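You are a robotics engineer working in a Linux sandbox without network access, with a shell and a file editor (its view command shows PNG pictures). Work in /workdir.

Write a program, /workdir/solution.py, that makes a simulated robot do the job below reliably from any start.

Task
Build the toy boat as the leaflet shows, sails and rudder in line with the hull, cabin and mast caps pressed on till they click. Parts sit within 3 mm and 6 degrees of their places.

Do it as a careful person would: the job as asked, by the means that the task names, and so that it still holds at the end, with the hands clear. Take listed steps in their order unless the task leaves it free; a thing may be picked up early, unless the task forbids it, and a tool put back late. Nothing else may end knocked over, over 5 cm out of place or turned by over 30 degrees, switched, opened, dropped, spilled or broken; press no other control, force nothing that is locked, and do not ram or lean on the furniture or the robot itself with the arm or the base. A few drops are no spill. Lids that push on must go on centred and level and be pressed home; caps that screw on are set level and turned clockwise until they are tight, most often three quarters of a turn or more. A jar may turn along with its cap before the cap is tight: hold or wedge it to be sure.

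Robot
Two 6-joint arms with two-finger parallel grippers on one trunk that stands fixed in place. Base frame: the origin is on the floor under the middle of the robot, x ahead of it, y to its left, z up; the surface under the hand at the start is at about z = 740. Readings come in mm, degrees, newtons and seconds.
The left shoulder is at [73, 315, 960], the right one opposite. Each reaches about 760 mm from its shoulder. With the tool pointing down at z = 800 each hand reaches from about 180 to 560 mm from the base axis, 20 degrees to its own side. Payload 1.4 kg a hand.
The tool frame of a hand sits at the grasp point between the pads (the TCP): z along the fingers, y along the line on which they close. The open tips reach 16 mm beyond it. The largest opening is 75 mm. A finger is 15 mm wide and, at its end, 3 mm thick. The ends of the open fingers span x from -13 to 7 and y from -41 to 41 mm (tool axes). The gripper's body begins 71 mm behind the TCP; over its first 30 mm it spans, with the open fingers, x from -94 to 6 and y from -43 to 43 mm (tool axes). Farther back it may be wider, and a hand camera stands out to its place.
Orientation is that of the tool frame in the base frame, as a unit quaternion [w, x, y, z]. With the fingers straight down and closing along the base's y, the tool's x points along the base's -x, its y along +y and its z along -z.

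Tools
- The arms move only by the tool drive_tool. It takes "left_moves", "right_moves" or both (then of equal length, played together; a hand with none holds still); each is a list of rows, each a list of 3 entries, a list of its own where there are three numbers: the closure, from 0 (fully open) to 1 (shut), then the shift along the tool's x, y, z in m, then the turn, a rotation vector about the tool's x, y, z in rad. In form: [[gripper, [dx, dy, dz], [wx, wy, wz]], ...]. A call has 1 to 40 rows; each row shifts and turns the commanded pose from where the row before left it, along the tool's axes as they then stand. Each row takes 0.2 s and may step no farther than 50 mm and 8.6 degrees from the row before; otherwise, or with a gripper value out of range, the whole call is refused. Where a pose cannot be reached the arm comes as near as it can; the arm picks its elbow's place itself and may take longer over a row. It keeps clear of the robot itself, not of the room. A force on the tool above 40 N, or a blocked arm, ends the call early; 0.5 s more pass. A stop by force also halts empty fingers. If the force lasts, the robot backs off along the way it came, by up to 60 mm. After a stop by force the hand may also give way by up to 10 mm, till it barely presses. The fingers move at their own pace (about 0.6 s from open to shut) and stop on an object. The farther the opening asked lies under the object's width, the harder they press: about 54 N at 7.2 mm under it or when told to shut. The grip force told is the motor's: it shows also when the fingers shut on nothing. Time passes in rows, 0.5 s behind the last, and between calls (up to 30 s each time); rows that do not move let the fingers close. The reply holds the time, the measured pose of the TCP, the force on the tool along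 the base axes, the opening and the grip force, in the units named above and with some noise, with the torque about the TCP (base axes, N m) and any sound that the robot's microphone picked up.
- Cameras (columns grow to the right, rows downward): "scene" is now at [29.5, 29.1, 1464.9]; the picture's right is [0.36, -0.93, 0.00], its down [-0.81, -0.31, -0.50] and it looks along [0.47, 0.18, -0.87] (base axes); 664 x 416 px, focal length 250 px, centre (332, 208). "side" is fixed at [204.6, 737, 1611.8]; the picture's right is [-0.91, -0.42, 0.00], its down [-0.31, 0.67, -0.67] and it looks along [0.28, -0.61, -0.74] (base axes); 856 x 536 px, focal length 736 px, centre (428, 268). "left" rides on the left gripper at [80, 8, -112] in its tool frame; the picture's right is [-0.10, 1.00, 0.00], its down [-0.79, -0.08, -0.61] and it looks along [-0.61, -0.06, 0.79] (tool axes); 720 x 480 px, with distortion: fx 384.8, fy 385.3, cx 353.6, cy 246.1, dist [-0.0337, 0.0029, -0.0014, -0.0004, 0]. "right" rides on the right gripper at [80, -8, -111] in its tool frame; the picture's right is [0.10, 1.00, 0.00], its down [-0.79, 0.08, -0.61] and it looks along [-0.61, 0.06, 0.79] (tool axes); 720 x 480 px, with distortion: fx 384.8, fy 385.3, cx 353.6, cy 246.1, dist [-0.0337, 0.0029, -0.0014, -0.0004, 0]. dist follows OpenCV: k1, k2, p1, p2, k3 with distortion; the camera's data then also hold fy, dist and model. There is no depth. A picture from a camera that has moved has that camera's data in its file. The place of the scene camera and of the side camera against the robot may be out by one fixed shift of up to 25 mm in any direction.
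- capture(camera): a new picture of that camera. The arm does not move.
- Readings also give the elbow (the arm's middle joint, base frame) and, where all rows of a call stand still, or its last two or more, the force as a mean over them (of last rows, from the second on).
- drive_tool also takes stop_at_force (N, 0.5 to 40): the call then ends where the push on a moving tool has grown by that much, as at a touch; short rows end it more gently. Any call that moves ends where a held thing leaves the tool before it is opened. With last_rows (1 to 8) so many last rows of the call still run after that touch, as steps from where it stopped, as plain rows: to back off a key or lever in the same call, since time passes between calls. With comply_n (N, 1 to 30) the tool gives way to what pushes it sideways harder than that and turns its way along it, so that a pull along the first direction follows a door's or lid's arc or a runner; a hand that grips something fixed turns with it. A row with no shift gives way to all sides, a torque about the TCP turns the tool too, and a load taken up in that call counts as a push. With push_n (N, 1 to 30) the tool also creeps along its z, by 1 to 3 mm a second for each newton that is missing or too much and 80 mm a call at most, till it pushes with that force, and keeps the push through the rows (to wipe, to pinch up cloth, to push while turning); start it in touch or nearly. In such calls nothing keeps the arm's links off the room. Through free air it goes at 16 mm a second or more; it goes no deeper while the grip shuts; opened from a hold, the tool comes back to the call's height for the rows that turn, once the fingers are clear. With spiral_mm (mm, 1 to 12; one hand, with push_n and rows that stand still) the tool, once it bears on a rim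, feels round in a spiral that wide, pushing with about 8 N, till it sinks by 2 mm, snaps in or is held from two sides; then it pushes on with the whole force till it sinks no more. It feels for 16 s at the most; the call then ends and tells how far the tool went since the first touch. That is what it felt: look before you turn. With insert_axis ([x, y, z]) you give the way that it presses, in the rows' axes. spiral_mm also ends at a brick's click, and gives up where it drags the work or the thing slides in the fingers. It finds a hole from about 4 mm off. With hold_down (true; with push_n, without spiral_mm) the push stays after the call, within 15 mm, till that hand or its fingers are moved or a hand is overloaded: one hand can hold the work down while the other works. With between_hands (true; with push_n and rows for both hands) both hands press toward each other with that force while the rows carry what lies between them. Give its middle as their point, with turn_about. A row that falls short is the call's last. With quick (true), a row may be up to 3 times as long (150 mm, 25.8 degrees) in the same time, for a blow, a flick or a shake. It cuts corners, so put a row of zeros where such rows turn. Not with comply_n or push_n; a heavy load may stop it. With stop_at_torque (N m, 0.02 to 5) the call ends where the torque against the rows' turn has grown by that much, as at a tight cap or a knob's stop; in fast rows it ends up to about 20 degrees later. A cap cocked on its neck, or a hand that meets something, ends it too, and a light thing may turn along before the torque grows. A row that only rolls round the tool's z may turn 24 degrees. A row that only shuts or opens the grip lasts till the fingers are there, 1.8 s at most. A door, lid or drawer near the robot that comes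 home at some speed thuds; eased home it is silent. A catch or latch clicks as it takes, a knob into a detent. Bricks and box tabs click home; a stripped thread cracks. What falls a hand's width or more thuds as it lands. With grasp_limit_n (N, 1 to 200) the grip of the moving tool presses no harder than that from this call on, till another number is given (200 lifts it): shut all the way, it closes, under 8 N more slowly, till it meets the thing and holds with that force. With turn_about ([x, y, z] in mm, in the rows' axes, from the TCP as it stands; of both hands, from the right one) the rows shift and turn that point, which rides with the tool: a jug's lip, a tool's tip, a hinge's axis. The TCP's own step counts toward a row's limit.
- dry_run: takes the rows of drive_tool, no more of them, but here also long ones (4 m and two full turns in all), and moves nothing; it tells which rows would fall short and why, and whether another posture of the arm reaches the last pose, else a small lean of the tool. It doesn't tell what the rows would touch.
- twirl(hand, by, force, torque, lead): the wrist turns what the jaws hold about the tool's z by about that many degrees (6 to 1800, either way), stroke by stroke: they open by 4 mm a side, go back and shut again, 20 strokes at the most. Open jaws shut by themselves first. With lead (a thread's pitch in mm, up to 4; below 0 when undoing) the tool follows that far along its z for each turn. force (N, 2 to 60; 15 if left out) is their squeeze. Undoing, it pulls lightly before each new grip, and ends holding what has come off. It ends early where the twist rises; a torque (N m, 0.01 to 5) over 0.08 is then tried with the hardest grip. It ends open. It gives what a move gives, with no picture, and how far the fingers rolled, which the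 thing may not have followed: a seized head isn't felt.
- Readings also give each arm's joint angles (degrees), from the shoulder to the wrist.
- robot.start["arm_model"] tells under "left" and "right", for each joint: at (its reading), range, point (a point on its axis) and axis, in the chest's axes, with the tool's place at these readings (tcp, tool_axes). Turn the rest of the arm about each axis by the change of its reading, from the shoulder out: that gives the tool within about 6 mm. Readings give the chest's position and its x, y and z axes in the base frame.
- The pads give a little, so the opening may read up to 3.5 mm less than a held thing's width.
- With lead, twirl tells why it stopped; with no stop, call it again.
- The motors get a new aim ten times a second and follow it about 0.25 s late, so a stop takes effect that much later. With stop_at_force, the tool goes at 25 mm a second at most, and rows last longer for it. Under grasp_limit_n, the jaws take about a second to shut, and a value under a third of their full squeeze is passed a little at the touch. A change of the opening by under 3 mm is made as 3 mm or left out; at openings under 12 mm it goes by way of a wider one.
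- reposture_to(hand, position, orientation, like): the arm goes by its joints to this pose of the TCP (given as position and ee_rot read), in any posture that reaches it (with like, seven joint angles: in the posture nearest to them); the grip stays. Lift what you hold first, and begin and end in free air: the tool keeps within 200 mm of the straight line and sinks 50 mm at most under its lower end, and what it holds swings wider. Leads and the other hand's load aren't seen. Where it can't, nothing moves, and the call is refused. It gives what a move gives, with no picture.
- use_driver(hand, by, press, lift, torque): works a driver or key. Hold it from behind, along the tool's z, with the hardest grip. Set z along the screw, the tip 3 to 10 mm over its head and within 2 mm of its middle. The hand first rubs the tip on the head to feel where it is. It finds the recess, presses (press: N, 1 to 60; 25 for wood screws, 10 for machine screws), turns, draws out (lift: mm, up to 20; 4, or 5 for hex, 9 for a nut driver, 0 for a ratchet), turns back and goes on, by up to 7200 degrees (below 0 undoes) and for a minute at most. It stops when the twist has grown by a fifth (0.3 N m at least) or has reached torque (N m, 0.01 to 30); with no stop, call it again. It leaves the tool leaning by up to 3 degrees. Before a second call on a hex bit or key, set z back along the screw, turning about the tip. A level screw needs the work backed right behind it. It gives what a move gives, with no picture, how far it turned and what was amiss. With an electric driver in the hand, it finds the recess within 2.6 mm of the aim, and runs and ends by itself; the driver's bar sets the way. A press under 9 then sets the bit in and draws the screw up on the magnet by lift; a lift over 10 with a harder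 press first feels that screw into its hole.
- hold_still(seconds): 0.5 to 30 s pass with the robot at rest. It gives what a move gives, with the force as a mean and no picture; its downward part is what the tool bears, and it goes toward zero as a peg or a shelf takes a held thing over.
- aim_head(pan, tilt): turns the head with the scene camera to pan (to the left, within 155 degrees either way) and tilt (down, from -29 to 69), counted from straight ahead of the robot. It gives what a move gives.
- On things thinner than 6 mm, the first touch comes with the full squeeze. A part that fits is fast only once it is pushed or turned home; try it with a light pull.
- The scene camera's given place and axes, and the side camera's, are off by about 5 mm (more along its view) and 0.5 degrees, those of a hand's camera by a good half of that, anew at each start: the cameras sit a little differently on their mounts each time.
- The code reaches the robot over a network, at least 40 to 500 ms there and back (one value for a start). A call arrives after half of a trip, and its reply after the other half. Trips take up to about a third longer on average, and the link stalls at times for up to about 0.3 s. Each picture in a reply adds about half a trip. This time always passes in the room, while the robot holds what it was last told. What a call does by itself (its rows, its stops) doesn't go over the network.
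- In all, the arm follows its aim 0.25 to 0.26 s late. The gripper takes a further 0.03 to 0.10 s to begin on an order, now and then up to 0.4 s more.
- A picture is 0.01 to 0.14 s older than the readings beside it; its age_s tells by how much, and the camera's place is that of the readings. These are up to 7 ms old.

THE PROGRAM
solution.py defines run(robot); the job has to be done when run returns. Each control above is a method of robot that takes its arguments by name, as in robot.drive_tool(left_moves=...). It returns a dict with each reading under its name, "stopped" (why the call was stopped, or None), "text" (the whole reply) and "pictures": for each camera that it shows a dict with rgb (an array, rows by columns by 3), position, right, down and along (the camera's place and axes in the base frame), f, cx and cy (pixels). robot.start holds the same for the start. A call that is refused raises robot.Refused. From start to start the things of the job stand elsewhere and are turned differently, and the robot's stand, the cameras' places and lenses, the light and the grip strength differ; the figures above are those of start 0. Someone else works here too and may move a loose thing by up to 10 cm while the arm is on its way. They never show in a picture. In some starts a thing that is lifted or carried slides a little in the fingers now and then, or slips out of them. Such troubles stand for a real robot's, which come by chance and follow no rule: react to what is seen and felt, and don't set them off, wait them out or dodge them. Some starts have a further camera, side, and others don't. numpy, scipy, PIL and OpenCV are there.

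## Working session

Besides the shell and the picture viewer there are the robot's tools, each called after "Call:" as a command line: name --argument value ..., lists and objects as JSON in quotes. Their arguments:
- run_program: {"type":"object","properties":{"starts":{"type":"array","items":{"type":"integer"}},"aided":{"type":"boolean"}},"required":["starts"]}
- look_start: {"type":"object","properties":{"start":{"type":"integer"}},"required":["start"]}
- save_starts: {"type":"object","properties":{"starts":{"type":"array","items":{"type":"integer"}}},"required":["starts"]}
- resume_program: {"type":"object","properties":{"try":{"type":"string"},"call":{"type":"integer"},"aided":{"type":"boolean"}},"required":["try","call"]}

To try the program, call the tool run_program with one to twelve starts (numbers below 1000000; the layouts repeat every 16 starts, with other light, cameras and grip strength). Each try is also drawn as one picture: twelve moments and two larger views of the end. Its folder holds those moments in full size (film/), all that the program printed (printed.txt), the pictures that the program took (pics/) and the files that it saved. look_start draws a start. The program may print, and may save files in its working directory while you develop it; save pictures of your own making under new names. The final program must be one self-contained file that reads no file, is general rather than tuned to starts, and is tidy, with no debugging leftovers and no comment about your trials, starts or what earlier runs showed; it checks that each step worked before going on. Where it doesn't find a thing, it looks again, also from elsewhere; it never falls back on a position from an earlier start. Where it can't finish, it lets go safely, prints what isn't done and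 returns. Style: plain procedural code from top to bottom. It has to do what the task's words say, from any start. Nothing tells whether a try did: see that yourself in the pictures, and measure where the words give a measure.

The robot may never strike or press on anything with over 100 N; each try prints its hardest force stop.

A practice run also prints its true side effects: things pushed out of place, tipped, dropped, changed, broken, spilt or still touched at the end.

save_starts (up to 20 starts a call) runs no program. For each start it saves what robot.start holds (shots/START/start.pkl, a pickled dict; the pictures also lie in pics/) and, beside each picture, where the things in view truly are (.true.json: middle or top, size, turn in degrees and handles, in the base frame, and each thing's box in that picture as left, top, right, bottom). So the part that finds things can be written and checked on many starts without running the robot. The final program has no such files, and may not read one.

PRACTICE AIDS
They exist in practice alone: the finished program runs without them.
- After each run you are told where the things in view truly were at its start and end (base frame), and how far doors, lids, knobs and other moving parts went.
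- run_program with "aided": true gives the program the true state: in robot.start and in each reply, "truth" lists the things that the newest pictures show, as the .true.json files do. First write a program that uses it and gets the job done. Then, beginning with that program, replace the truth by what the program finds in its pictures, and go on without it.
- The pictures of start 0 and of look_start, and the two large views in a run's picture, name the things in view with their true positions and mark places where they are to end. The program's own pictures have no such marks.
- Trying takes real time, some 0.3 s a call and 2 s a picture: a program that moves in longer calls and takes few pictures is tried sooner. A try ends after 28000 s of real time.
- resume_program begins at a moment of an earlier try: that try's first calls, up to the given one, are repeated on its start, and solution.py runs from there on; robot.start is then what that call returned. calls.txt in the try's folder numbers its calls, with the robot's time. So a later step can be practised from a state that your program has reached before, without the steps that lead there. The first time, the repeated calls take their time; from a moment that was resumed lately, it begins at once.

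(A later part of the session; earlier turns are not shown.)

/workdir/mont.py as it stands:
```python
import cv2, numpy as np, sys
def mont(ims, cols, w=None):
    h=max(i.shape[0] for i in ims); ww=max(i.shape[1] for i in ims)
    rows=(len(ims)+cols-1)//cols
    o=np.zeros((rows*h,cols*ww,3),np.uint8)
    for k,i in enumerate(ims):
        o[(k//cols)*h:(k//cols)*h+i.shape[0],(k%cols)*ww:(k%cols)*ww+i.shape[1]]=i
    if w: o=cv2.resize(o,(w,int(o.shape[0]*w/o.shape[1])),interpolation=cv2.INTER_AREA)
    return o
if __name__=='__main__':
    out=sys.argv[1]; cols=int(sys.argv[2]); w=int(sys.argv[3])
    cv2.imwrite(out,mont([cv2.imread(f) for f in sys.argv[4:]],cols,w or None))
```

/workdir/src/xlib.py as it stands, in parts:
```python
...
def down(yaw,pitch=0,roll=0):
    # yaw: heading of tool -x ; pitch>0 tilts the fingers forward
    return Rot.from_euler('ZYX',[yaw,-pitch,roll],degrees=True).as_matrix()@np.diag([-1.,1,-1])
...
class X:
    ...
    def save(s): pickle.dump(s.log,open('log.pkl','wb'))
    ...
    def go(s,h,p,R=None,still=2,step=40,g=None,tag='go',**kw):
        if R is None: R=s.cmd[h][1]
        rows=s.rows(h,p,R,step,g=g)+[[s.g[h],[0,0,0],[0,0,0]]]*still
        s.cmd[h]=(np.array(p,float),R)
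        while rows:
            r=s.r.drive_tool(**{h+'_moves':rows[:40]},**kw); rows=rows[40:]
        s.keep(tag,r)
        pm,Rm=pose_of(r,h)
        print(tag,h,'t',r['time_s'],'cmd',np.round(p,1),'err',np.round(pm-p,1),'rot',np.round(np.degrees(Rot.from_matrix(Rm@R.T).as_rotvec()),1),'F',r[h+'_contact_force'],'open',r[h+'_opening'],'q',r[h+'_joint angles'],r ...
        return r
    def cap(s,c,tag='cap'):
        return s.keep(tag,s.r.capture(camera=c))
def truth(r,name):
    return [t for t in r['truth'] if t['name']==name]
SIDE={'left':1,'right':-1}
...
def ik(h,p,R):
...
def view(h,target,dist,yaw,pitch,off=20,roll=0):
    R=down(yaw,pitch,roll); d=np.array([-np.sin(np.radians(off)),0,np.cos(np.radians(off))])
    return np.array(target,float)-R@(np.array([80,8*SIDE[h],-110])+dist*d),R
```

```bash
cd /workdir; cat > src/a_geom.py <<'E'
import time
from types import SimpleNamespace as Bag

import cv2
import numpy as np
from scipy.spatial.transform import Rotation

# ---------------------------------------------------------------- poses (4 x 4, in mm)

UP = np.array([0.0, 0.0, 1.0])


def unit(v):
    v = np.asarray(v, float)
    return v / np.maximum(np.linalg.norm(v, axis=-1, keepdims=True), 1e-9)


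def pose(p=(0, 0, 0), R=None):
    T = np.eye(4)
    T[:3, 3] = p
    if R is not None:
        T[:3, :3] = R
    return T


def rot(vector):
    """Rotation matrix of a rotation vector in degrees."""
    return Rotation.from_rotvec(np.radians(vector)).as_matrix()


def rotvec(R):
    return np.degrees(Rotation.from_matrix(R[:3, :3]).as_rotvec())


def placed(x, y, z, yaw=0.0):
    return pose((x, y, z), rot((0, 0, yaw)))


def inv(T):
    return pose(-T[:3, :3].T @ T[:3, 3], T[:3, :3].T)


def apply(T, points):
    return np.asarray(points, float) @ T[:3, :3].T + T[:3, 3]


def twist(d):
    return pose(d[:3], rot(d[3:]))


def untwist(T):
    return np.r_[T[:3, 3], rotvec(T)]


def yaw_of(T):
    return np.degrees(np.arctan2(T[1, 0] - T[0, 1], T[0, 0] + T[1, 1]))


def tilt_of(T):
    return np.degrees(np.arccos(np.clip(T[2, 2], -1, 1)))


def wrap(angle, period=360.0):
    return (angle + period / 2) % period - period / 2


# ---------------------------------------------------------------- shapes, made of convex solids


def loft(paint, rings, weight=1.0):
    """A convex solid through rings of corners. weight tells how far its outline is trusted."""
    rings = np.asarray(rings, float)
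    m, k = rings.shape[:2]
    index = np.arange(m * k).reshape(m, k)
    after = np.roll(index, -1, 1)
    v = rings.reshape(-1, 3)
    quads = np.stack([index[:-1], after[:-1], after[1:], index[1:]], -1).reshape(-1, 4)
    ends = [np.cross(r - r.mean(0), np.roll(r, -1, 0) - r.mean(0)).sum(0) for r in rings[[0, -1]]]
    normal = unit(np.vstack([np.cross(v[quads[:, 2]] - v[quads[:, 0]], v[quads[:, 3]] - v[quads[:, 1]])] + ends))
    centre = np.vstack([v[quads].mean(1), rings[0].mean(0), rings[-1].mean(0)])
    normal *= np.sign(((centre - v.mean(0)) * normal).sum(1))[:, None]
    n = len(quads)
    side = np.arange(n).reshape(m - 1, k)
    around = np.stack([index, after, np.vstack([np.full(k, n), side]), np.vstack([side, np.full(k, n + 1)])], -1)
    along = np.stack([index[:-1], index[1:], side, np.roll(side, 1, 1)], -1)
    return Bag(paint=paint, weight=weight, v=v, normal=normal, offset=(normal * centre).sum(1),
               reach=(v @ normal.T).max(0), edges=np.vstack([around.reshape(-1, 4), along.reshape(-1, 4)]),
               centre=v.mean(0), radius=np.linalg.norm(v - v.mean(0), axis=1).max())


def turned(paint, profile, x=0.0, y=0.0, weight=1.0, sides=24):
    """An upright round solid; profile lists (radius, height)."""
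    a = np.arange(sides) * 2 * np.pi / sides
    grow = 2 / (1 + np.cos(np.pi / sides))
    return loft(paint, [np.c_[x + grow * r * np.cos(a), y + grow * r * np.sin(a), np.full(sides, z)]
                        for r, z in profile], weight)


def hole(radius, z, x=0.0, y=0.0, paint="dark", weight=1.0):
    return turned(paint, [(radius, z - 0.01), (radius, z + 0.02)], x, y, weight)


def plate(paint, outline, half, weight=1.0):
    """A solid with this (x, z) outline that spans y from -half to half."""
    return loft(paint, [[(x, y, z) for x, z in outline] for y in (-half, half)], weight)


def box(paint, x0, x1, half, z0, z1, weight=1.0):
    return plate(paint, [(x0, z0), (x1, z0), (x1, z1), (x0, z1)], half, weight)


def rod(paint, a, b, radius, weight=1.0):
    """A round bar between two (x, z) points."""
    a, b = np.array([a[0], 0.0, a[1]]), np.array([b[0], 0.0, b[1]])
    t = np.arange(12)[:, None] * np.pi / 6
    ring = radius * (np.cos(t) * [0, 1, 0] + np.sin(t) * np.cross(unit(b - a), [0, 1, 0]))
    return loft(paint, [a + ring, b + ring], weight)
E
cat > src/c_fit.py <<'E'
# ---------------------------------------------------------------- fitting shapes to pictures


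def frame(T, parent=None, shape=None, name=""):
    """A pose relative to a parent, which may carry a shape. The fit moves it once it is loosened."""
    return Bag(T=T.copy(), parent=parent, shape=shape, name=name, guess=None, stiffness=None)


def loosen(f, mm, degrees, pivot=(0, 0, 0)):
    """Let the fit move a frame from where it is by about so much, along and about its own axes."""
    f.guess, f.pivot = f.T.copy(), pose(pivot)
    f.stiffness = np.diag(1 / np.r_[np.broadcast_to(mm, 3), np.broadcast_to(degrees, 3)] ** 2.0)
    return f


def world(f):
    return f.T if f.parent is None else world(f.parent) @ f.T


def lineage(f):
    return [] if f is None else [f] + lineage(f.parent)


def to_pixels(view, xy):
    """From points on the camera's plane z = 1 to pixels, with the lens's distortion."""
    k1, k2, p1, p2, k3 = view.dist
    x, y = xy[..., 0], xy[..., 1]
    r2 = np.minimum(x * x + y * y, 2.5)
    k = 1 + r2 * (k1 + r2 * (k2 + r2 * k3))
    return np.stack([view.cx + view.fx * (x * k + 2 * p1 * x * y + p2 * (r2 + 2 * x * x)),
                     view.cy + view.fy * (y * k + p1 * (r2 + 2 * y * y) + 2 * p2 * x * y)], -1)


def to_plane(view, pixels):
    K = np.array([[view.fx, 0, view.cx], [0, view.fy, view.cy], [0, 0, 1]])
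    return cv2.undistortPoints(np.asarray(pixels, float).reshape(-1, 1, 2), K, view.dist).reshape(-1, 2)


def project(view, points):
    p = apply(inv(world(view.eye)), points)
    return to_pixels(view, p[..., :2] / np.maximum(p[..., 2:], 1.0))


def inside(view, pixels, margin=2):
    h, w = view.rgb.shape[:2]
    return ((pixels >= margin) & (pixels <= np.array([w, h]) - 1 - margin)).all(-1)


def sample(image, pixels):
    flat = pixels.reshape(-1, 2).astype(np.float32)
    flat = np.vstack([flat, np.zeros((-len(flat) % 1000, 2), np.float32)]).reshape(-1, 1000, 2)
    out = cv2.remap(image, flat, None, cv2.INTER_LINEAR, borderMode=cv2.BORDER_REPLICATE)
    return out.reshape(-1, *image.shape[2:])[:pixels.size // 2].reshape(pixels.shape[:-1] + image.shape[2:])


def cast(view, bodies, xy):
    """For each ray of the camera, the depth, paint and owner (index in bodies) of the first solid hit."""
    rays = np.c_[xy, np.ones(len(xy))]
    depth, paint, owner = np.full(len(xy), np.inf), np.zeros(len(xy), int), np.full(len(xy), -1)
    eye = world(view.eye)
    for i, body in enumerate(bodies):
        T = inv(world(body)) @ eye
        origin, d = T[:3, 3], rays @ T[:3, :3].T
        ways = unit(d)
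        for s in body.shape:
            c = s.centre - origin
            near = np.flatnonzero(ways @ c > np.sqrt(c @ c - s.radius ** 2) if c @ c > s.radius ** 2 else depth)
            if len(near) == 0:
                continue
            slope = d[near] @ s.normal.T
            t = (s.reach - s.normal @ origin) / np.where(np.abs(slope) < 1e-9, 1e-9, slope)
            enter = np.where(slope < 0, t, -np.inf).max(1)
            hit = (enter < np.where(slope >= 0, t, np.inf).min(1)) & (enter > 0) & (enter < depth[near])
            depth[near[hit]], paint[near[hit]], owner[near[hit]] = enter[hit], PAINT[s.paint], i
    return depth, paint, owner


def outline(view, body, bodies, spacing=4.0):
    """Points on the visible outline of a body's solids, with the paints expected on either side."""
    T = inv(world(view.eye)) @ world(body)
    origin = inv(T)[:3, 3]
    found = []
    for number, s in enumerate(body.shape):
        if not s.weight:
            continue
        front = s.normal @ origin > s.offset
        e = s.edges[front[s.edges[:, 2]] != front[s.edges[:, 3]]]
        v = apply(T, s.v)
        e = e[(v[e[:, 0], 2] > 15) & (v[e[:, 1], 2] > 15)]
        if len(e) == 0:
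            continue
        xy = v[:, :2] / np.maximum(v[:, 2:], 15)
        way = xy[e[:, 1]] - xy[e[:, 0]]
        length = np.minimum(np.linalg.norm(way, axis=1) * view.fx, 1500)
        total = np.cumsum(length)
        at = np.arange(spacing / 2, total[-1], spacing)
        k = np.searchsorted(total, at)
        t = 1 - (total[k] - at) / length[k]
        normal = unit(way[k] @ [[0, 1], [-1, 0]])
        normal *= np.sign(((xy[e[k, 0]] - xy.mean(0)) * normal).sum(1))[:, None]
        found.append(np.c_[s.v[e[k, 0]] * (1 - t[:, None]) + s.v[e[k, 1]] * t[:, None], normal,
                           np.tile([PAINT[s.paint], s.weight, number], (len(k), 1)), e[k, :2], t])
    rows = np.vstack(found) if found else np.zeros((0, 11))
    p = apply(T, rows[:, :3])
    xy = p[:, :2] / p[:, 2:]
    keep = inside(view, to_pixels(view, xy), 4)
    rows, p, xy = rows[keep], p[keep], xy[keep]
    step = rows[:, 3:5] / view.fx
    depth, paint, owner = (a.reshape(4, -1) for a in
                           cast(view, bodies, np.vstack([xy + k * step for k in (-0.15, 0.7, -2.0, 2.5)])))
    me = [b is body for b in bodies].index(True)
    keep = ((paint[0] == rows[:, 5]) & (owner[0] == me) & (depth[0] > p[:, 2] - 6) & (depth[1] > p[:, 2] - 3)
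            & (paint[2] == paint[0]) & (paint[3] == paint[1]) & (paint[0] != paint[1]))
    rows = rows[keep]
    return Bag(view=view, body=body, point=rows[:, :3], normal=rows[:, 3:5], xy=xy[keep], weight=rows[:, 6],
               inner=paint[0, keep], outer=paint[1, keep], source=rows[:, 7:])


def tones(rgb):
    """Brightness (log) and two hue coordinates of colours that are scaled so that the table is 1."""
    total = rgb.sum(-1) + 0.24
    return np.stack([np.log(total / 3), (rgb[..., 0] - rgb[..., 1]) / total, (rgb[..., 1] - rgb[..., 2]) / total], -1)


def unlike(tone, paint):
    """Squared distance of tones from those of a paint, in its own spreads."""
    return ((((tone - TONE_MEAN[paint])[..., None, :] @ TONE_WHITEN[paint])[..., 0, :]) ** 2).sum(-1)


def edge_scores(o, reach):
    """How well each place along the normals of an outline looks like the edge that is expected."""
    s = np.arange(-reach - 4, reach + 4.01, 0.5)
    line = o.xy[:, None] + s[:, None] * o.normal[:, None] / o.view.fx
    across = (o.normal @ [[0, 1], [-1, 0]])[:, None] / o.view.fx
    rgb = sum(sample(o.view.rgb, to_pixels(o.view, line + k * across)) for k in (-1, 0, 1)) / 3
    inner, outer = (rgb[:, :-16:1] * 0 + rgb[:, 3:-13] + rgb[:, 4:-12]) / 2, (rgb[:, 12:-4] + rgb[:, 13:-3]) / 2
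    slope = np.linalg.norm(rgb[:, 9:-7] + rgb[:, 10:-6] - rgb[:, 7:-9] - rgb[:, 6:-10], axis=-1) / 2
    a, b = tones(inner), tones(outer)
    A, B = o.inner[:, None], o.outer[:, None]
    aa, bb = unlike(a, A), unlike(b, B)
    order = unlike(b, A) - aa + unlike(a, B) - bb
    fits = 1 / (1 + (aa / 10) ** 2) / np.where(B == 0, 1 + np.minimum(bb / 20, 1.5), 1 + (bb / 10) ** 2)
    level = (inner + outer).mean(-1) / 2 + 0.3
    return s[8:-8], slope, fits * np.clip(0.4 + order / 10, 0, 1) * np.tanh(slope / level / 0.15)


def find_edges(o, reach):
    """Pick the edge for each point of an outline: its offset in pixels and how sure it is."""
    s, slope, score = edge_scores(o, reach)
    peak = (slope[:, 1:-1] >= slope[:, :-2]) & (slope[:, 1:-1] > slope[:, 2:])
    rank = peak * score[:, 1:-1] * np.sqrt(slope[:, 1:-1]) * np.exp(-0.7 * (s[1:-1] / reach) ** 2)
    k, i = rank.argmax(1) + 1, np.arange(len(rank))
    a, b, c = slope[i, k - 1], slope[i, k], slope[i, k + 1]
    o.shift = s[k] + 0.25 * np.clip((c - a) / np.maximum(2 * b - a - c, 1e-6), -1, 1)
    o.sure = score[i, k] * (rank.max(1) > 0)
    o.goal = (o.xy * o.normal).sum(1) + o.shift / o.view.fx


def residuals(o, free):
    """Pixel distances of an outline's points from their edges, and how the free frames change them."""
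    eye = world(o.view.eye)
    X = apply(world(o.body), o.point)
    p = apply(inv(eye), X)
    along = (p[:, :2] * o.normal).sum(1) / p[:, 2]
    g = (np.c_[o.normal, -along] * o.view.fx / p[:, 2:]) @ eye[:3, :3].T
    J = np.zeros((len(X), 6 * len(free)))
    for i, f in enumerate(free):
        sign = any(f is a for a in lineage(o.body)) - any(f is a for a in lineage(o.view.eye))
        if sign:
            T = world(f) @ f.pivot
            J[:, 6 * i:6 * i + 3] = sign * g @ T[:3, :3]
            J[:, 6 * i + 3:6 * i + 6] = sign * np.radians(np.cross(X - T[:3, 3], g)) @ T[:3, :3]
    return (along - o.goal) * o.view.fx, J


def fit(jobs, free, reaches=(10, 6, 3, 2)):
    """Move the free frames till the outlines of the bodies lie on the edges in the pictures.

    Each job is (view, bodies to fit, all bodies that may show). Returns the outlines; each free
    frame gets the covariance of its pose.
    """
    for reach in reaches:
        lines = [outline(view, body, shown, 3.0 if reach < 5 else 5.0) for view, fitted, shown in jobs for body in fitted]
        seen = [o for o in lines if len(o.point)]
        for o in seen:
            find_edges(o, reach)
        for scale in np.array([0.6, 0.35, 0.2, 0.15]) * reach + 0.3:
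            H, b = np.zeros((6 * len(free), 6 * len(free))), np.zeros(6 * len(free))
            for i, f in enumerate(free):
                H[6 * i:6 * i + 6, 6 * i:6 * i + 6] = f.stiffness
                b[6 * i:6 * i + 6] = f.stiffness @ untwist(inv(f.guess @ f.pivot) @ f.T @ f.pivot)
            for o in seen:
                o.miss, J = residuals(o, free)
                w = o.weight * o.sure / (1 + (o.miss / scale) ** 2) ** 2 / (scale + 0.4) ** 2
                H += J.T @ (J * w[:, None])
                b += J.T @ (o.miss * w)
            cover = np.linalg.inv(H)
            for i, f in enumerate(free):
                f.T = f.T @ f.pivot @ twist(-cover[6 * i:6 * i + 6] @ b) @ inv(f.pivot)
                f.cover = cover[6 * i:6 * i + 6, 6 * i:6 * i + 6]
    return seen


def support(lines, body, view=None):
    """How many of a body's outline points lie on an edge, and their share of those in view."""
    mine = [o for o in lines if o.body is body and (view is None or o.view is view)]
    good = sum(((np.abs(o.miss) < 1.2) & (o.sure > 0.12)).sum() for o in mine)
    return int(good), good / max(sum(len(o.point) for o in mine), 1)
E
cat > src/b_shapes.py <<'E'
TONES = {  # mean brightness, red-green, green-blue; spread of brightness, of saturation, of hue
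    "table": (0.0, 0.01, 0.01, 0.5, 0.035, 0.02),
    "dark": (-1.3, 0.02, 0.01, 0.55, 0.08, 0.04),
    "finger": (-1.1, 0.0, 0.0, 0.5, 0.03, 0.02),
    "wood": (0.0, 0.08, 0.14, 0.4, 0.05, 0.02),
    "brass": (-0.3, 0.14, 0.23, 0.5, 0.08, 0.04),
    "blue": (-0.8, -0.08, -0.2, 0.5, 0.08, 0.04),
    "keel": (-1.0, 0.2, 0.0, 0.5, 0.1, 0.04),
    "mast": (-0.4, 0.17, 0.12, 0.4, 0.05, 0.03),
    "rudder": (-0.6, 0.2, 0.08, 0.45, 0.06, 0.03),
    "white": (0.3, 0.035, 0.045, 0.3, 0.03, 0.02),
    "red": (-0.7, 0.45, 0.0, 0.35, 0.12, 0.04),
    "green": (-0.5, -0.14, 0.11, 0.4, 0.06, 0.035),
    "orange": (-0.2, 0.3, 0.13, 0.4, 0.08, 0.04),
    "yellow": (-0.1, 0.09, 0.32, 0.4, 0.08, 0.04),
}
PAINT = {name: i for i, name in enumerate(TONES)}
TONE_MEAN = np.array([t[:3] for t in TONES.values()])
TONE_WHITEN = np.array([rot((np.degrees(np.arctan2(t[2], t[1])), 0, 0)) / t[3:] for t in TONES.values()])
E
cat > dev.py <<'E'
import sys,pickle,glob
for f in sorted(glob.glob('/workdir/src/[a-c]_*.py')): exec(compile(open(f).read(),f,'exec'))
from mont import mont
np.set_printoptions(precision=2,suppress=True,linewidth=170)
def mkview(p):
    T=pose(p['position'],Rotation.from_matrix(np.stack([p['right'],p['down'],p['along']],1)).as_matrix())
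    v=Bag(raw=p['rgb'],rgb=p['rgb'].astype(np.float32),fx=p['f'],fy=p.get('fy',p['f']),cx=p['cx'],cy=p['cy'],dist=np.array(p.get('dist',[0.]*5),float),eye=frame(T),T0=T)
    g=np.mgrid[300:700:20,-500:500:20].reshape(2,-1).T; px=project(v,np.c_[g,np.full(len(g),740)]); px=px[inside(v,px)]
    c=sample(v.rgb,px) if len(px)>10 else v.rgb.reshape(-1,3); ok=(c.min(1)>0.75*c.max(1))&(c.min(1)>65)
    v.rgb/=np.median(c[ok],0) if ok.sum()>5 else 130
    return v
def draw(v,lines,s=2,box=None,flip=True):
    im=cv2.resize(v.raw[:,:,::-1],None,fx=s,fy=s,interpolation=cv2.INTER_CUBIC); allp=[]
    for o in lines:
        if o.view is not v: continue
        px=project(v,apply(world(o.body),o.point)); allp.append(px)
        for k,q in enumerate(px):
            good=hasattr(o,'miss') and abs(o.miss[k])<1.2 and o.sure[k]>.12
            cv2.circle(im,tuple(np.round(((q+.5)*s-.5)*16).astype(int)),16,(0,255,0) if good else (255,0,255),-1,cv2.LINE_AA,4)
    if box is None and allp:
        a=np.vstack(allp); box=np.r_[np.maximum(a.min(0)-15,0),a.max(0)+15].astype(int)
    if box is not None: im=im[int(box[1]*s):int(box[3]*s),int(box[0]*s):int(box[2]*s)]
    return im[::-1,::-1].copy() if flip else im
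def tile(ims,cols,w,h):
    o=[]
    for i in ims:
        k=min(w/i.shape[1],h/i.shape[0]); o.append(cv2.resize(i,None,fx=k,fy=k,interpolation=cv2.INTER_AREA if k<1 else cv2.INTER_LINEAR))
    return mont(o,cols)
def pic(L,i): return list(L[i]['pictures'].values())[0]
def shape_fit(make,P,keys,jobs_of,free,rounds=4,prior=2.0,reach=(4,3,2,2,2,2,2,2)):
    """refine shape parameters P (dict) together with the free frames. make(P) -> {name: shape}"""
    P0=dict(P)
    for it in range(rounds):
        S=make(P); jobs=jobs_of(S)
        lines=fit(jobs,free,(reach[it],))
        pert=[]
        for k in keys:
            Q=dict(P);Q[k]+=.05; pert.append(make(Q))
        rs=[];Js=[];ws=[]
        for o in lines:
            r,J=residuals(o,free); Jp=np.zeros((len(r),len(keys))); keep=o.point
            for j,Sq in enumerate(pert):
                sh=Sq.get(o.body.name)
                if sh is None: continue
                V=np.vstack([s.v for s in sh]); off=np.cumsum([0]+[len(s.v) for s in sh])[o.source[:,0].astype(int)]
                t=o.source[:,3:]; pt=V[off+o.source[:,1].astype(int)]*(1-t)+V[off+o.source[:,2].astype(int)]*t
                if np.abs(pt-keep).max()>1e-9:
                    o.point=pt; Jp[:,j]=(residuals(o,[])[0]-r)/.05
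            o.point=keep
            rs.append(r);Js.append(np.c_[J,Jp]);ws.append(o.sure/(1+(r/.8)**2)**2)
        r=np.concatenate(rs);J=np.vstack(Js);w=np.concatenate(ws)
        H=J.T@(J*w[:,None]);b=J.T@(r*w); n=6*len(free)
        for i,f in enumerate(free):
            H[6*i:6*i+6,6*i:6*i+6]+=f.stiffness; b[6*i:6*i+6]+=f.stiffness@untwist(inv(f.guess@f.pivot)@f.T@f.pivot)
        H[n:,n:]+=np.eye(len(keys))/prior**2; b[n:]+=np.array([P[k]-P0[k] for k in keys])/prior**2
        C=np.linalg.inv(H); d=-C@b
        for i,f in enumerate(free): f.T=f.T@f.pivot@twist(d[6*i:6*i+6])@inv(f.pivot)
        for j,k in enumerate(keys): P[k]+=d[n+j]
    print('rms',np.sqrt((w*r*r).sum()/w.sum()).round(3),' '.join(f'{k}={P[k]:.2f}({np.sqrt(C[n+j,n+j]):.2f})' for j,k in enumerate(keys)))
    return lines
E
cat > hullfit.py <<'E'
from dev import *
L=pickle.load(open('runs/004_start1/log.pkl','rb'))
P=dict(D=40,t=4,xr=-138,rr=3.5,xb=-83,rb=4,zb=58,xa=-36,xf=74,rs=10,rh=5.4,xw=19,rw=12.8,zs=66,zk=11,sx=-150,bx=150)
for i,(x,y) in enumerate([(-150,31),(-120,38.5),(-70,44),(-10,46),(40,43),(80,36),(115,23),(150,2)]): P[f'x{i}']=x;P[f'y{i}']=y
P.update(kx0=-148,kx1=140,ky=90,bx0=-146,bx1=130,by=80)
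def make(P):
    g=Bag(**P); xy=np.array([(P[f'x{i}'],P[f'y{i}']) for i in range(8)]); xy=np.vstack([xy,xy[::-1]*[1,-1]])
    def ring(z,x0=-150,x1=150,k=100): return np.c_[x0+(xy[:,0]+150)/300*(x1-x0),xy[:,1]*k/100,np.full(16,z)]
    return {'hull':[loft('wood',[ring(g.D-g.t),ring(g.D)]),loft('blue',[ring(g.zk,g.kx0,g.kx1,g.ky),ring(g.D-g.t)]),loft('keel',[ring(0,g.bx0,g.bx1,g.by),ring(g.zk,g.kx0,g.kx1,g.ky)]),
      hole(g.rr,g.D,g.xr),turned('brass',[(g.rb,g.D),(g.rb,g.zb-.8),(g.rb-.8,g.zb)],g.xb),hole(g.rw,g.D,g.xw,paint='blue',weight=.01)]+
      [s for x in (g.xa,g.xf) for s in (turned('brass',[(g.rs,g.D),(g.rs,g.zs-.8),(g.rs-.8,g.zs)],x),hole(g.rh,g.zs,x))]}
hull=frame(placed(453,102,740,-12),name='hull'); hull.shape=make(P)['hull']
idx=[4,6,8,10,12,14,56,58,60,23,25,27]
V=[mkview(pic(L,i)) for i in idx]
for i,v in zip(idx,V):
    loosen(v.eye,8,3)
    l=fit([(v,[hull],[hull])],[v.eye],(30,24,16,10,6,4)); print(i,support(l,hull),untwist(v.eye.T@inv(v.T0))[3:],v.eye.T[:3,3]-v.T0[:3,3])
def jobs(S):
    hull.shape=S['hull']; return [(v,[hull],[hull]) for v in V]
keys=[k for k in P if k not in('x0','x7','sx','bx','zs')]
lines=shape_fit(make,P,keys,jobs,[v.eye for v in V],8,4)
cv2.imwrite('view/a.png',tile([draw(v,lines,2) for v in V[:9]],3,660,400))
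pickle.dump((P,{i:v.eye.T for i,v in zip(idx,V)}),open('hullfit.pkl','wb'))
E
time python3 hullfit.py
```

```text
4 (398, np.float64(0.8596112311015118)) [-2.98 -0.   -2.  ] [-10.27  -0.34   4.64]
6 (607, np.float64(0.848951048951049)) [-2.93  0.41 -1.76] [-10.2   -5.58   3.35]
8 (391, np.float64(0.7308411214953271)) [-3.16 -0.01 -1.05] [-0.59 -6.18  3.07]
10 (321, np.float64(0.7925925925925926)) [-2.39 -0.3  -1.33] [-1.28 -1.56 -4.77]
12 (399, np.float64(0.5611814345991561)) [-2.71  1.49 -1.87] [-9.54 -8.05  5.08]
14 (430, np.float64(0.6125356125356125)) [-3.31  1.52 -0.8 ] [ -4.63 -13.24   6.43]
56 (298, np.float64(0.9551282051282052)) [ 0.65 -1.36  1.96] [-6.82 -4.72 -3.21]
58 (366, np.float64(0.756198347107438)) [ 0.69 -1.04  1.72] [-9.43  0.43  2.09]
60 (268, np.float64(0.9178082191780822)) [ 0.25 -1.31  1.89] [-1.92 -2.22 -0.9 ]
23 (252, np.float64(0.6528497409326425)) [-5.43  0.97 -1.99] [-6.87  5.58 10.49]
25 (338, np.float64(0.6487523992322457)) [-2.26  1.87 -1.07] [-11.71  -8.89   6.93]
27 (220, np.float64(0.676923076923077)) [-4.75  1.16 -0.72] [-4.93 -0.9   4.34]
rms 0.185 D=40.09(0.08) t=4.21(0.10) xr=-136.96(0.15) rr=3.31(0.10) xb=-81.88(0.16) rb=4.89(0.05) zb=58.53(0.19) xa=-34.83(0.21) xf=75.22(0.27) rs=9.88(0.03) rh=5.23(0.07) xw=20.13(0.26) rw=12.52(0.07) zk=12.05(0.43) y0=31.93(0.13) x1=-120.30(0.91) y1=38.97(0.18) x2=-69.83(1.12) y2=44.55(0.13) x3=-9.39(1.34) y3=46.05(0.10) x4=40.48(0.73) y4=43.53(0.12) x5=80.74(0.85) y5=35.86(0.24) x6=114.22(1.01) y6=23.30(0.48) y7=2.34(0.27) kx0=-146.99(0.26) kx1=133.95(0.59) ky=88.09(0.50) bx0=-146.01(0.17) bx1=123.92(0.52) by=74.07(0.42)
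real	0m5.450s
user	0m6.452s
sys	0m0.469s
```

View /workdir/view/a.png

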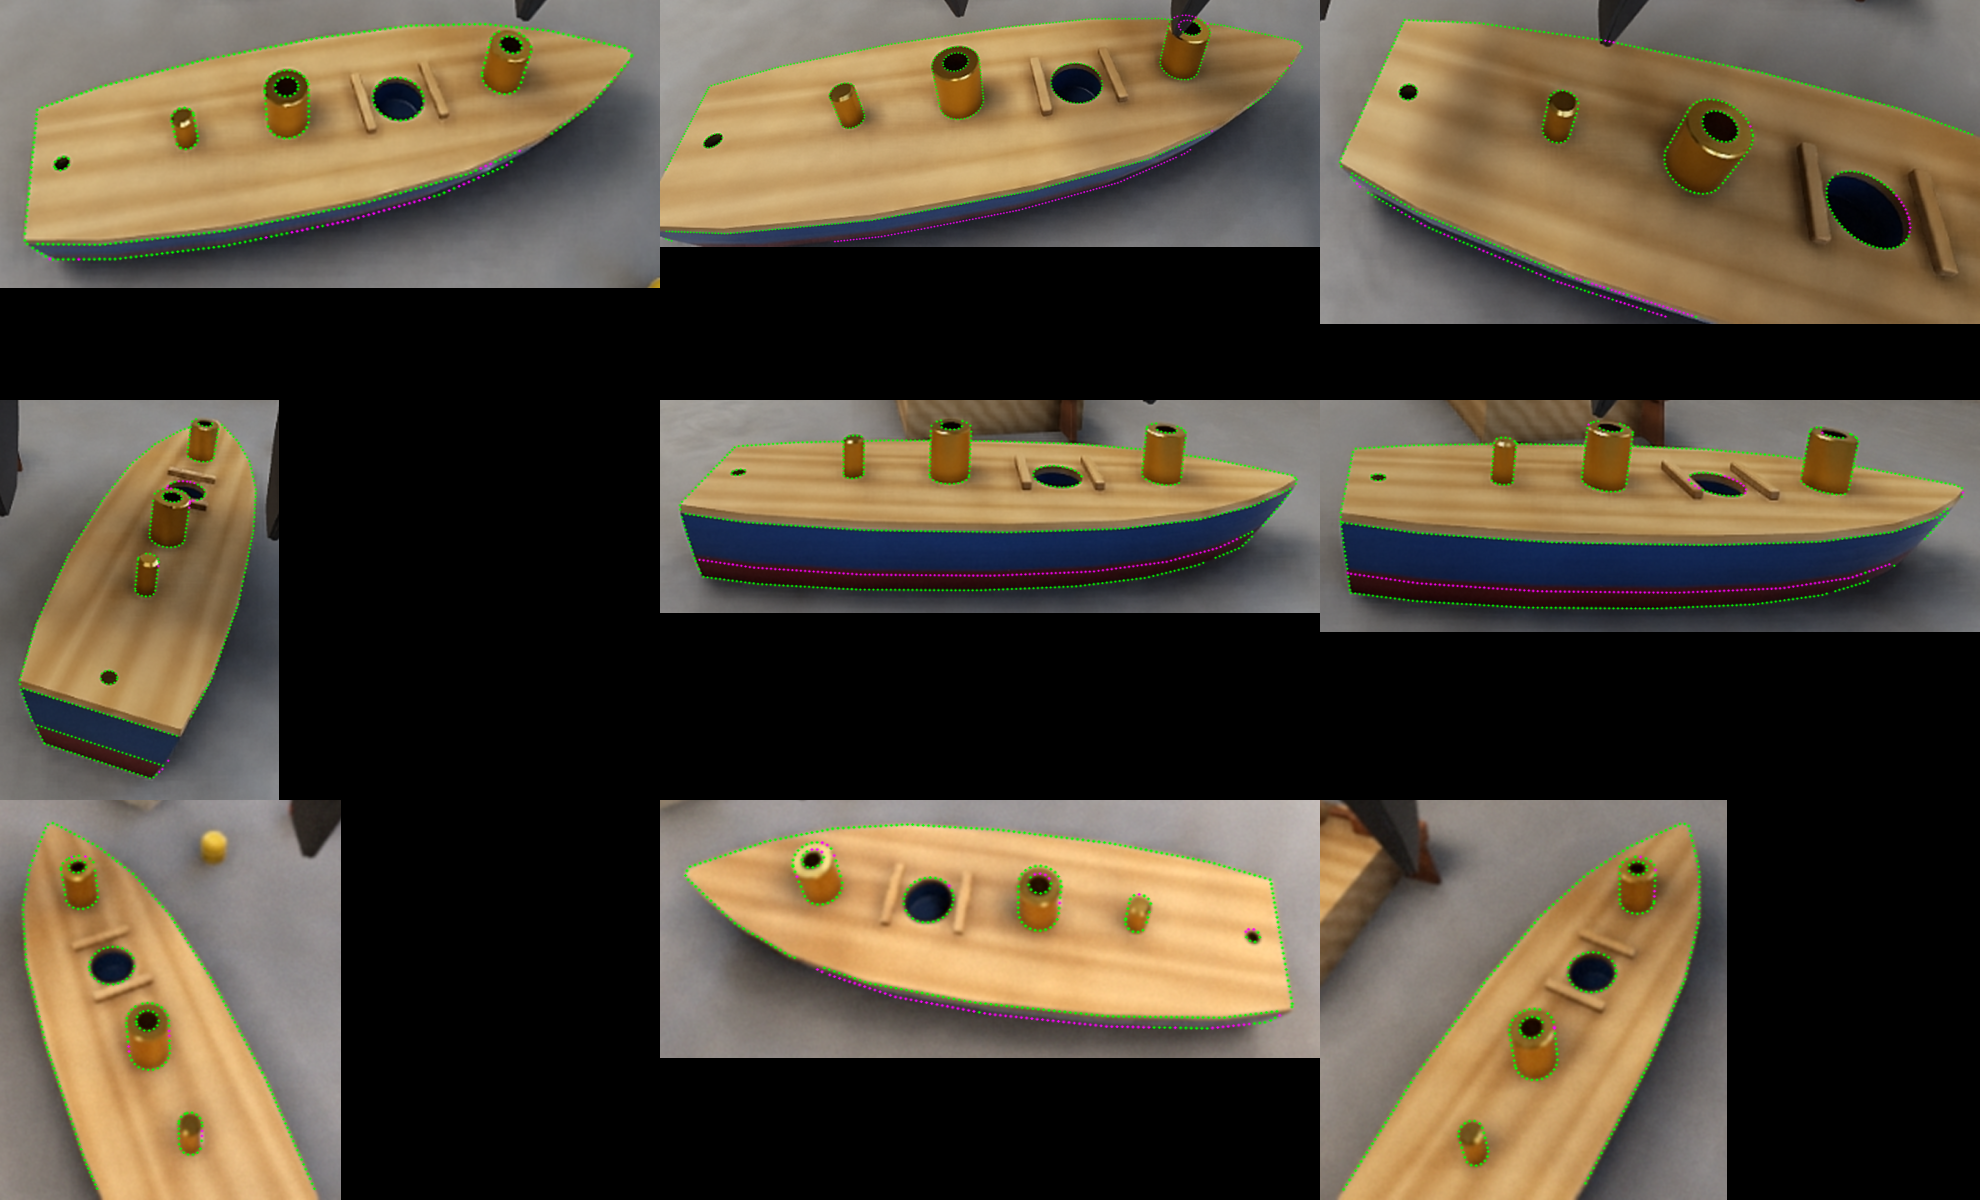

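```bash
cd /workdir; cat >> src/b_shapes.py <<'E'

DECK, SOCKET_TOP = 40.0, 66.0
RUDDER_X, BOLLARD_X, AFT_X, WELL_X, FORE_X = -137.0, -82.0, -35.0, 20.0, 75.0


def hull_shape():
    half = np.array([(-150, 32), (-120, 39), (-70, 44.5), (-10, 46), (40, 43.5), (80, 36), (115, 23), (150, 2.2)])
    xy = np.vstack([half, half[::-1] * [1, -1]])

    def ring(z, stern=-150, bow=150, beam=1.0):
        return np.c_[stern + (xy[:, 0] + 150) / 300 * (bow - stern), xy[:, 1] * beam, np.full(len(xy), z)]

    waterline = ring(12, -147, 134, 0.88)
    shape = [loft("wood", [ring(DECK - 4), ring(DECK)]), loft("blue", [waterline, ring(DECK - 4)], 0.2),
             loft("keel", [ring(0, -146, 124, 0.74), waterline], 0.2), hole(3.3, DECK, RUDDER_X),
             turned("brass", [(4.95, DECK), (4.95, 57.5), (4.1, 58.3)], BOLLARD_X)]
    for x in (AFT_X, FORE_X):
        shape += [turned("brass", [(9.95, DECK), (9.95, SOCKET_TOP - 0.8), (9.1, SOCKET_TOP)], x),
                  hole(5.25, SOCKET_TOP, x)]
    return shape + [hole(12.5, DECK, WELL_X, paint="blue", weight=0.3)]


HULL = hull_shape()
E
cat > blockfit.py <<'E'
from dev import *
L=pickle.load(open('runs/004_start1/log.pkl','rb'))
_,TE=pickle.load(open('hullfit.pkl','rb'))
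P=dict(bx=78,by=72.5,bz=36,mr=5,ml=140,tr=3,tl=150,sr=8,sh=5.5,sl=106,bo0=6,bo1=6,bol=-91,bor=2.5,g0=88,g1=106,gx=-62,gr=2,c0=-88,c1=-60,
 h0=-26,h1=20,hz=16,hw=6,t1=38,tz=10,ttr=3,b0=-14,b1=-27,b2=-16,b3=-36,bd=-34,bw=2.5)
def make(P):
    g=Bag(**P)
    def sail(c): return [turned('wood',[(g.sr,0),(g.sr,g.sl-.8),(g.sr-.8,g.sl)]),hole(g.sh,g.sl),rod('wood',(-7,g.bo0),(g.bol,g.bo1),g.bor),rod('wood',(-7,g.g0),(g.gx,g.g1),g.gr),plate(c,[(-7,g.bo0),(g.c0,g.bo1),(g.c1,g.g1-.7),(-7,g.g0)],.5)]
    return dict(block=[box('wood',-g.bx,g.bx,g.by,0,g.bz)],mast=[turned('mast',[(g.mr,0),(g.mr,g.ml)]),turned('brass',[(g.tr,g.ml),(g.tr,g.tl-1),(g.tr-1,g.tl)])],
      white=sail('white'),red=sail('red'),rudder=[box('rudder',g.h0,g.h1,g.hw,0,g.hz),rod('rudder',(g.h1,g.tz),(g.t1,g.tz),g.ttr),plate('rudder',[(g.b0,0),(g.b1,0),(g.b3,g.bd),(g.b2,g.bd)],g.bw)])
S=make(P)
hull=frame(placed(453,102,740,-12),shape=HULL,name='hull')
block=frame(placed(493,336,740,-91),name='block'); loosen(block,[2,2,.01],[.01,.01,1])
parts=[frame(placed(-45,-47,12),block,name='mast'),frame(placed(15,-47,12),block,name='mast'),frame(placed(19,3,36),block,name='white'),frame(placed(19,53,36),block,name='red'),frame(placed(73,52.5,37,180),block,name='rudder')]
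for p in parts: loosen(p,[2,2,.01],[1.5,1.5,2])
loosen(parts[-1],[.01,2,.5],[2,2,3])
B=[block]+parts; ALL=B+[hull]
idx=[4,6,10,12,14,39,41,43,45,47,49,51,53,60]
V=[mkview(pic(L,i)) for i in idx]
def jobs(S):
    for b in B: b.shape=S[b.name]
    return [(v,ALL,ALL) for v in V]
jobs(S)
for i,v in zip(idx,V):
    if i in TE: v.eye.T=TE[i]; loosen(v.eye,1,.3); continue
    v.eye.T=pose(v.T0[:3,3]+[-3,0,0],rot([.5,-1.3,1.9])@v.T0[:3,:3]); loosen(v.eye,6,2)
    l=fit([(v,ALL,ALL)],[v.eye],(24,16,10,6,4)); print(i,support(l,block),untwist(v.eye.T@inv(v.T0))[3:],v.eye.T[:3,3]-v.T0[:3,3])
fr=[v.eye for v in V]+B
lines=shape_fit(make,P,list(P),jobs,fr,8,4,(8,6,5,4,3,3,2,2))
for p in B: print(p.name,untwist(p.T))
cv2.imwrite('view/a.png',tile([draw(V[k],[o for o in lines if o.body is not hull],3) for k in (3,5,8,10,11,12)],3,660,560))
pickle.dump((P,{i:v.eye.T for i,v in zip(idx,V)}),open('blockfit.pkl','wb'))
E
time python3 blockfit.py
```

```text
39 (92, np.float64(0.773109243697479)) [ 0.43 -0.29  1.98] [-3.13 -4.59  0.08]
41 (72, np.float64(0.9)) [-0.18 -0.17  2.19] [-3.39 -5.69 -0.01]
43 (41, np.float64(0.6029411764705882)) [-0.02 -0.52  2.12] [-3.49 -4.5  -1.96]
45 (69, np.float64(0.8117647058823529)) [ 1.41 -0.83  2.46] [ 2.23 -8.64 -3.82]
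47 (93, np.float64(0.8611111111111112)) [0.44 0.59 1.94] [-5.29 -2.12  1.75]
49 (7, np.float64(0.12962962962962962)) [-0.19 -0.11  2.14] [-1.6  -6.04 -0.02]
51 (119, np.float64(0.9296875)) [ 0.76 -0.74  2.32] [ 6.51 -2.95 -0.87]
53 (10, np.float64(0.2564102564102564)) [-1.14 -0.67  2.15] [-3.61 -5.29 -4.27]
rms 0.23 bx=78.30(0.09) by=72.70(0.10) bz=37.71(0.20) mr=4.79(0.02) ml=139.14(0.21) tr=2.87(0.05) tl=149.78(0.22) sr=8.15(0.04) sh=5.13(0.13) sl=110.08(0.20) bo0=5.98(4.00) bo1=5.86(2.67) bol=-90.27(3.37) bor=2.32(1.88) g0=91.74(0.20) g1=110.69(0.56) gx=-57.94(1.39) gr=2.07(0.04) c0=-89.64(1.01) c1=-51.41(0.25) h0=-30.42(0.52) h1=19.58(0.22) hz=14.99(0.36) hw=5.28(0.18) t1=37.43(0.30) tz=10.34(0.32) ttr=3.22(0.12) b0=-10.94(0.72) b1=-29.54(0.32) b2=-12.84(1.03) b3=-37.52(0.39) bd=-33.96(0.51) bw=2.18(0.17)
block [493.16 335.8  740.     0.     0.   -91.63]
mast [-45.08 -47.73  12.    -0.06  -0.04  -0.89]
mast [ 14.96 -47.51  12.    -0.02   0.04  -0.36]
white [19.69  3.12 36.    0.25 -1.27  0.86]
red [19.83 52.56 36.   -0.1  -1.32  0.29]
rudder [  73.     52.88   37.95   -3.13   -0.35 -179.89]
real	0m9.172s
user	0m11.227s
sys	0m0.295s
```

View /workdir/view/a.png

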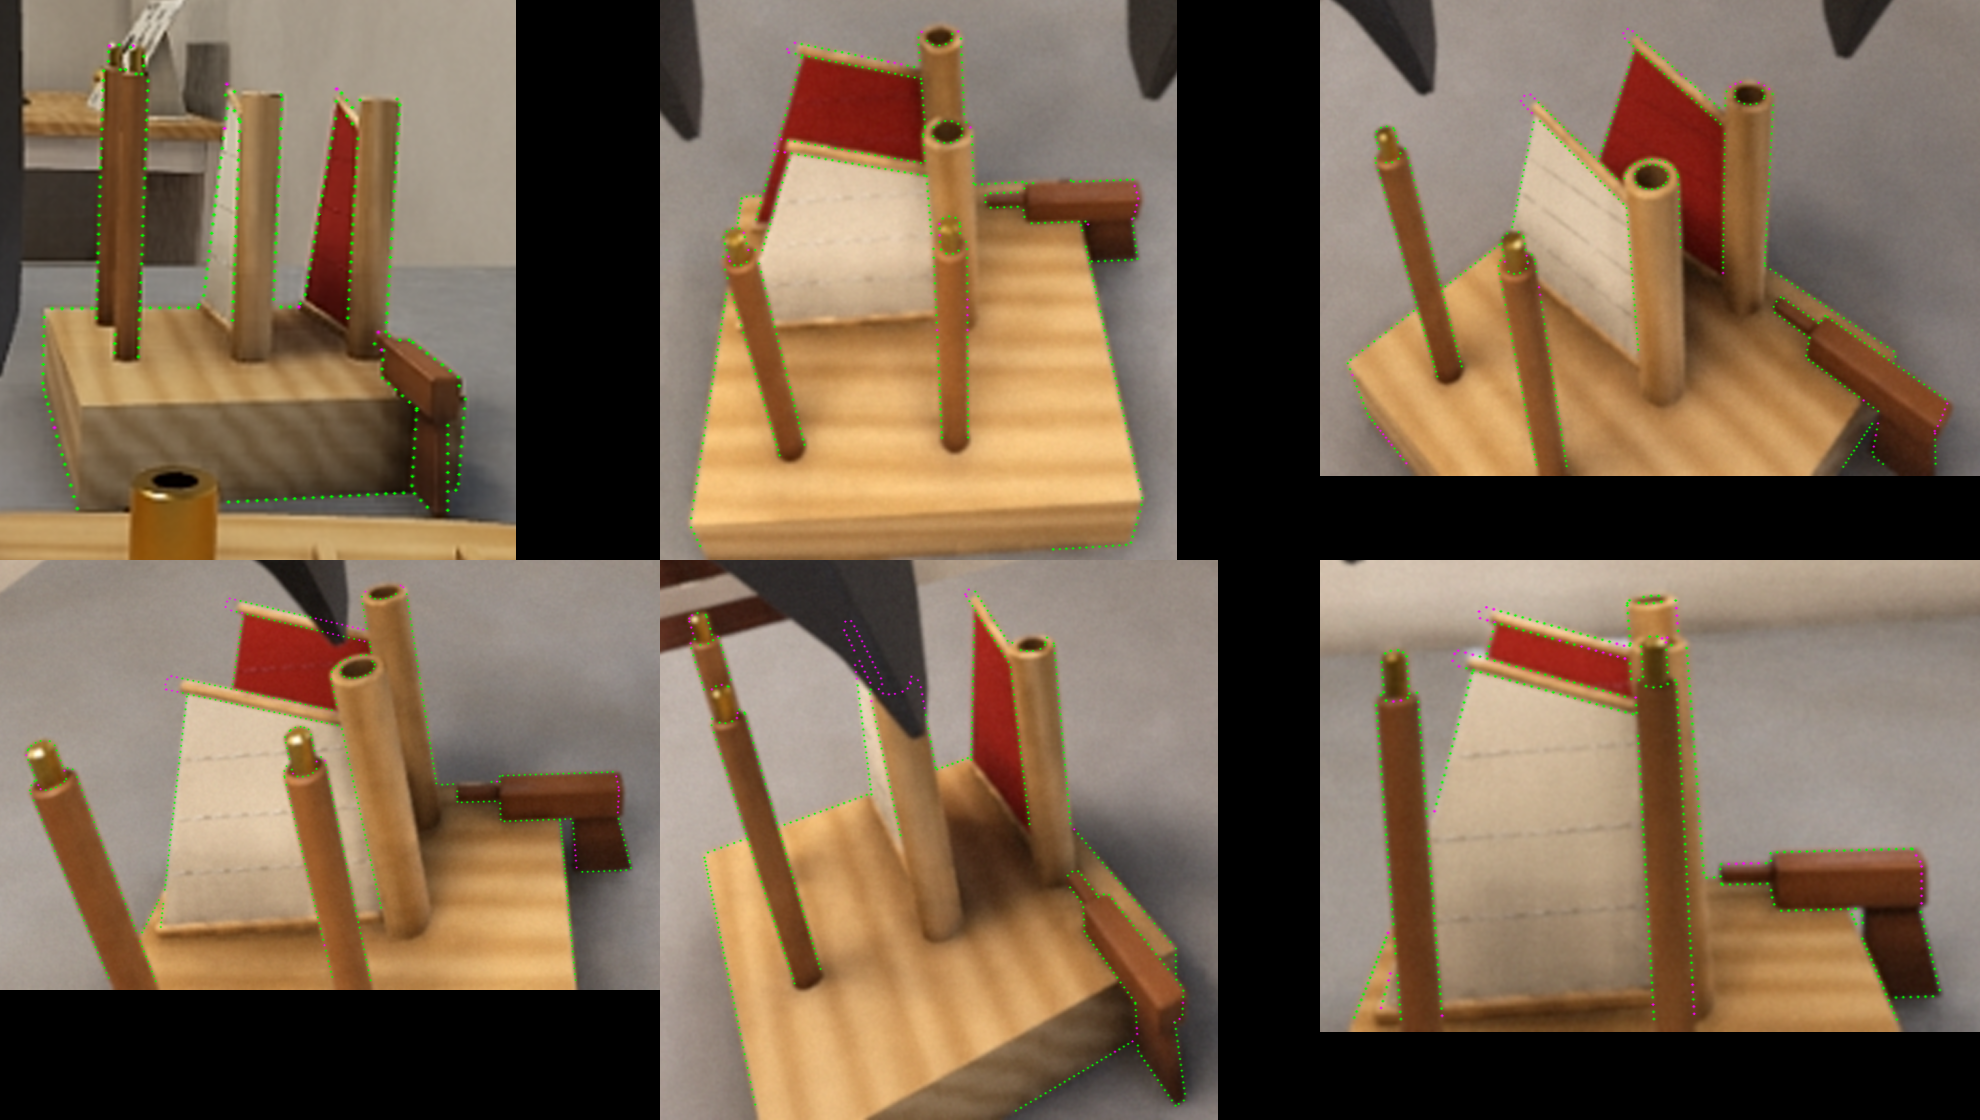

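```bash
cd /workdir; sed -i "s/^        print(tag,h,'t'/        if VERB: print(tag,h,'t'/; 1a VERB=False" src/xlib.py; cat > src/e3.py <<'E'
def run(robot):
    x=X(robot); rng=np.random.default_rng(1)
    t=truth(robot.start,'boat hull')[0]; H=np.array(t['centre'])
    park={'left':([200,560,980],down(60,10)),'right':([200,-560,980],down(-60,10))}
    for h in SIDE: x.go(h,*park[h])
    for h in SIDE:
        for g in (0,.4,.7,.85,1,0):
            x.go(h,park[h][0],g=g,still=5); x.cap(h,'finger')
    for h in ('right','left'):
        n=0
        x.go(h,[300,SIDE[h]*250,980],down(-SIDE[h]*30,15))
        while n<22:
            yaw=-SIDE[h]*rng.uniform(-70,140); pitch=rng.uniform(-15,50); roll=rng.uniform(-25,25)
            p,R=view(h,H+rng.normal(0,30,3)*[1,1,0],rng.uniform(220,400),yaw,pitch,rng.uniform(15,25),roll)
            cam=p+R@[80,0,-110]
            if ik(h,p,R) is None or p[2]<(860 if h=='right' else 900) or cam[2]<920 or p[1]>260 or cam[1]>290: continue
            p0,R0=x.cmd[h]; rv=Rot.from_matrix(R0.T@R).as_rotvec()
            if any(ik(h,p0+(p-p0)*k,R0@Rot.from_rotvec(rv*k).as_matrix()) is None for k in np.linspace(0,1,8)): continue
            x.go(h,p,R,tag='cal'); x.cap(h,'cal'); n+=1
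        if h=='right':
            p,R=view(h,H+[0,-20,10],230,40,25); x.go(h,(p+x.cmd[h][0])/2+[0,0,30]); x.go(h,p,R); x.cap(h,'step')
            for ax in np.eye(3):
                for k in (1,2,3,4,5,4,3,2,1,0):
                    x.go(h,p+ax*k,R,tag='step',still=1); x.cap(h,'step')
                for k in (30,-30):
                    x.go(h,p+ax*k*(.5 if ax[2] else 1),R); x.go(h,p,R,tag='hyst'); x.cap(h,'hyst')
        x.go(h,[300,SIDE[h]*250,980],down(-SIDE[h]*30,15))
        x.go(h,*park[h])
    # the grippers seen from outside
    x.go('right',[330,-150,900],down(80,30),g=.5); 
    for yaw,pitch,p in [(0,0,[330,30,900]),(-90,0,[340,30,900]),(-45,0,[340,30,900])]:
        x.go('left',[330,200,960],down(yaw,pitch),g=.5)
        x.go('left',p,down(yaw,pitch)); x.cap('right','outside'); x.cap('left','outside')
    x.save()
E
cat src/xlib.py src/e3.py > solution.py
```

```text
(no output)
```

Call:
run_program --starts '[0]' --aided true

```text
start 0: the program ran to its end; ended at 287 s after 214 calls; force stops 0; side effects: none; picture: runs/005_start0/film.png
truly, at the start (base frame, mm): boat hull middle [385.0, 117.0, 773.0], turned 167.0 degrees; ballast weight middle [454.0, -85.0, 756.0], turned 90.0 degrees; life ring middle [613.0, 61.0, 747.0], turned 44.0 degrees; rudder middle [566.0, 375.0, 769.0], turned 119.0 degrees; mast middle [422.0, 430.0, 827.0], turned -61.0 degrees; white sail middle [476.0, 434.0, 831.0], turned -61.0 degrees; mast middle [451.0, 377.0, 827.0], turned -61.0 degrees; red sail middle [520.0, 458.0, 831.0], turned -61.0 degrees; boat cabin middle [354.0, -118.0, 751.0], turned 179.0 degrees; mast cap middle [583.0, 170.0, 750.0], turned -165.0 degrees; mast cap middle [636.0, 3.0, 750.0], turned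 -10.0 degrees; rigging block middle [485.0, 413.0, 777.0], turned -61.0 degrees
truly, at the end (base frame, mm): boat hull middle [385.0, 117.0, 773.0], turned 167.0 degrees; ballast weight middle [454.0, -85.0, 756.0], turned 90.0 degrees; life ring middle [613.0, 61.0, 747.0], turned 44.0 degrees; rudder middle [566.0, 375.0, 769.0], turned 119.0 degrees; mast middle [422.0, 430.0, 827.0], turned -61.0 degrees; white sail middle [476.0, 434.0, 831.0], turned -61.0 degrees; mast middle [451.0, 377.0, 827.0], turned -61.0 degrees; red sail middle [520.0, 458.0, 831.0], turned -61.0 degrees; boat cabin middle [354.0, -118.0, 751.0], turned 179.0 degrees; mast cap middle [583.0, 170.0, 750.0], turned -165.0 degrees; mast cap middle [636.0, 3.0, 750.0], turned -10.0 degrees
```

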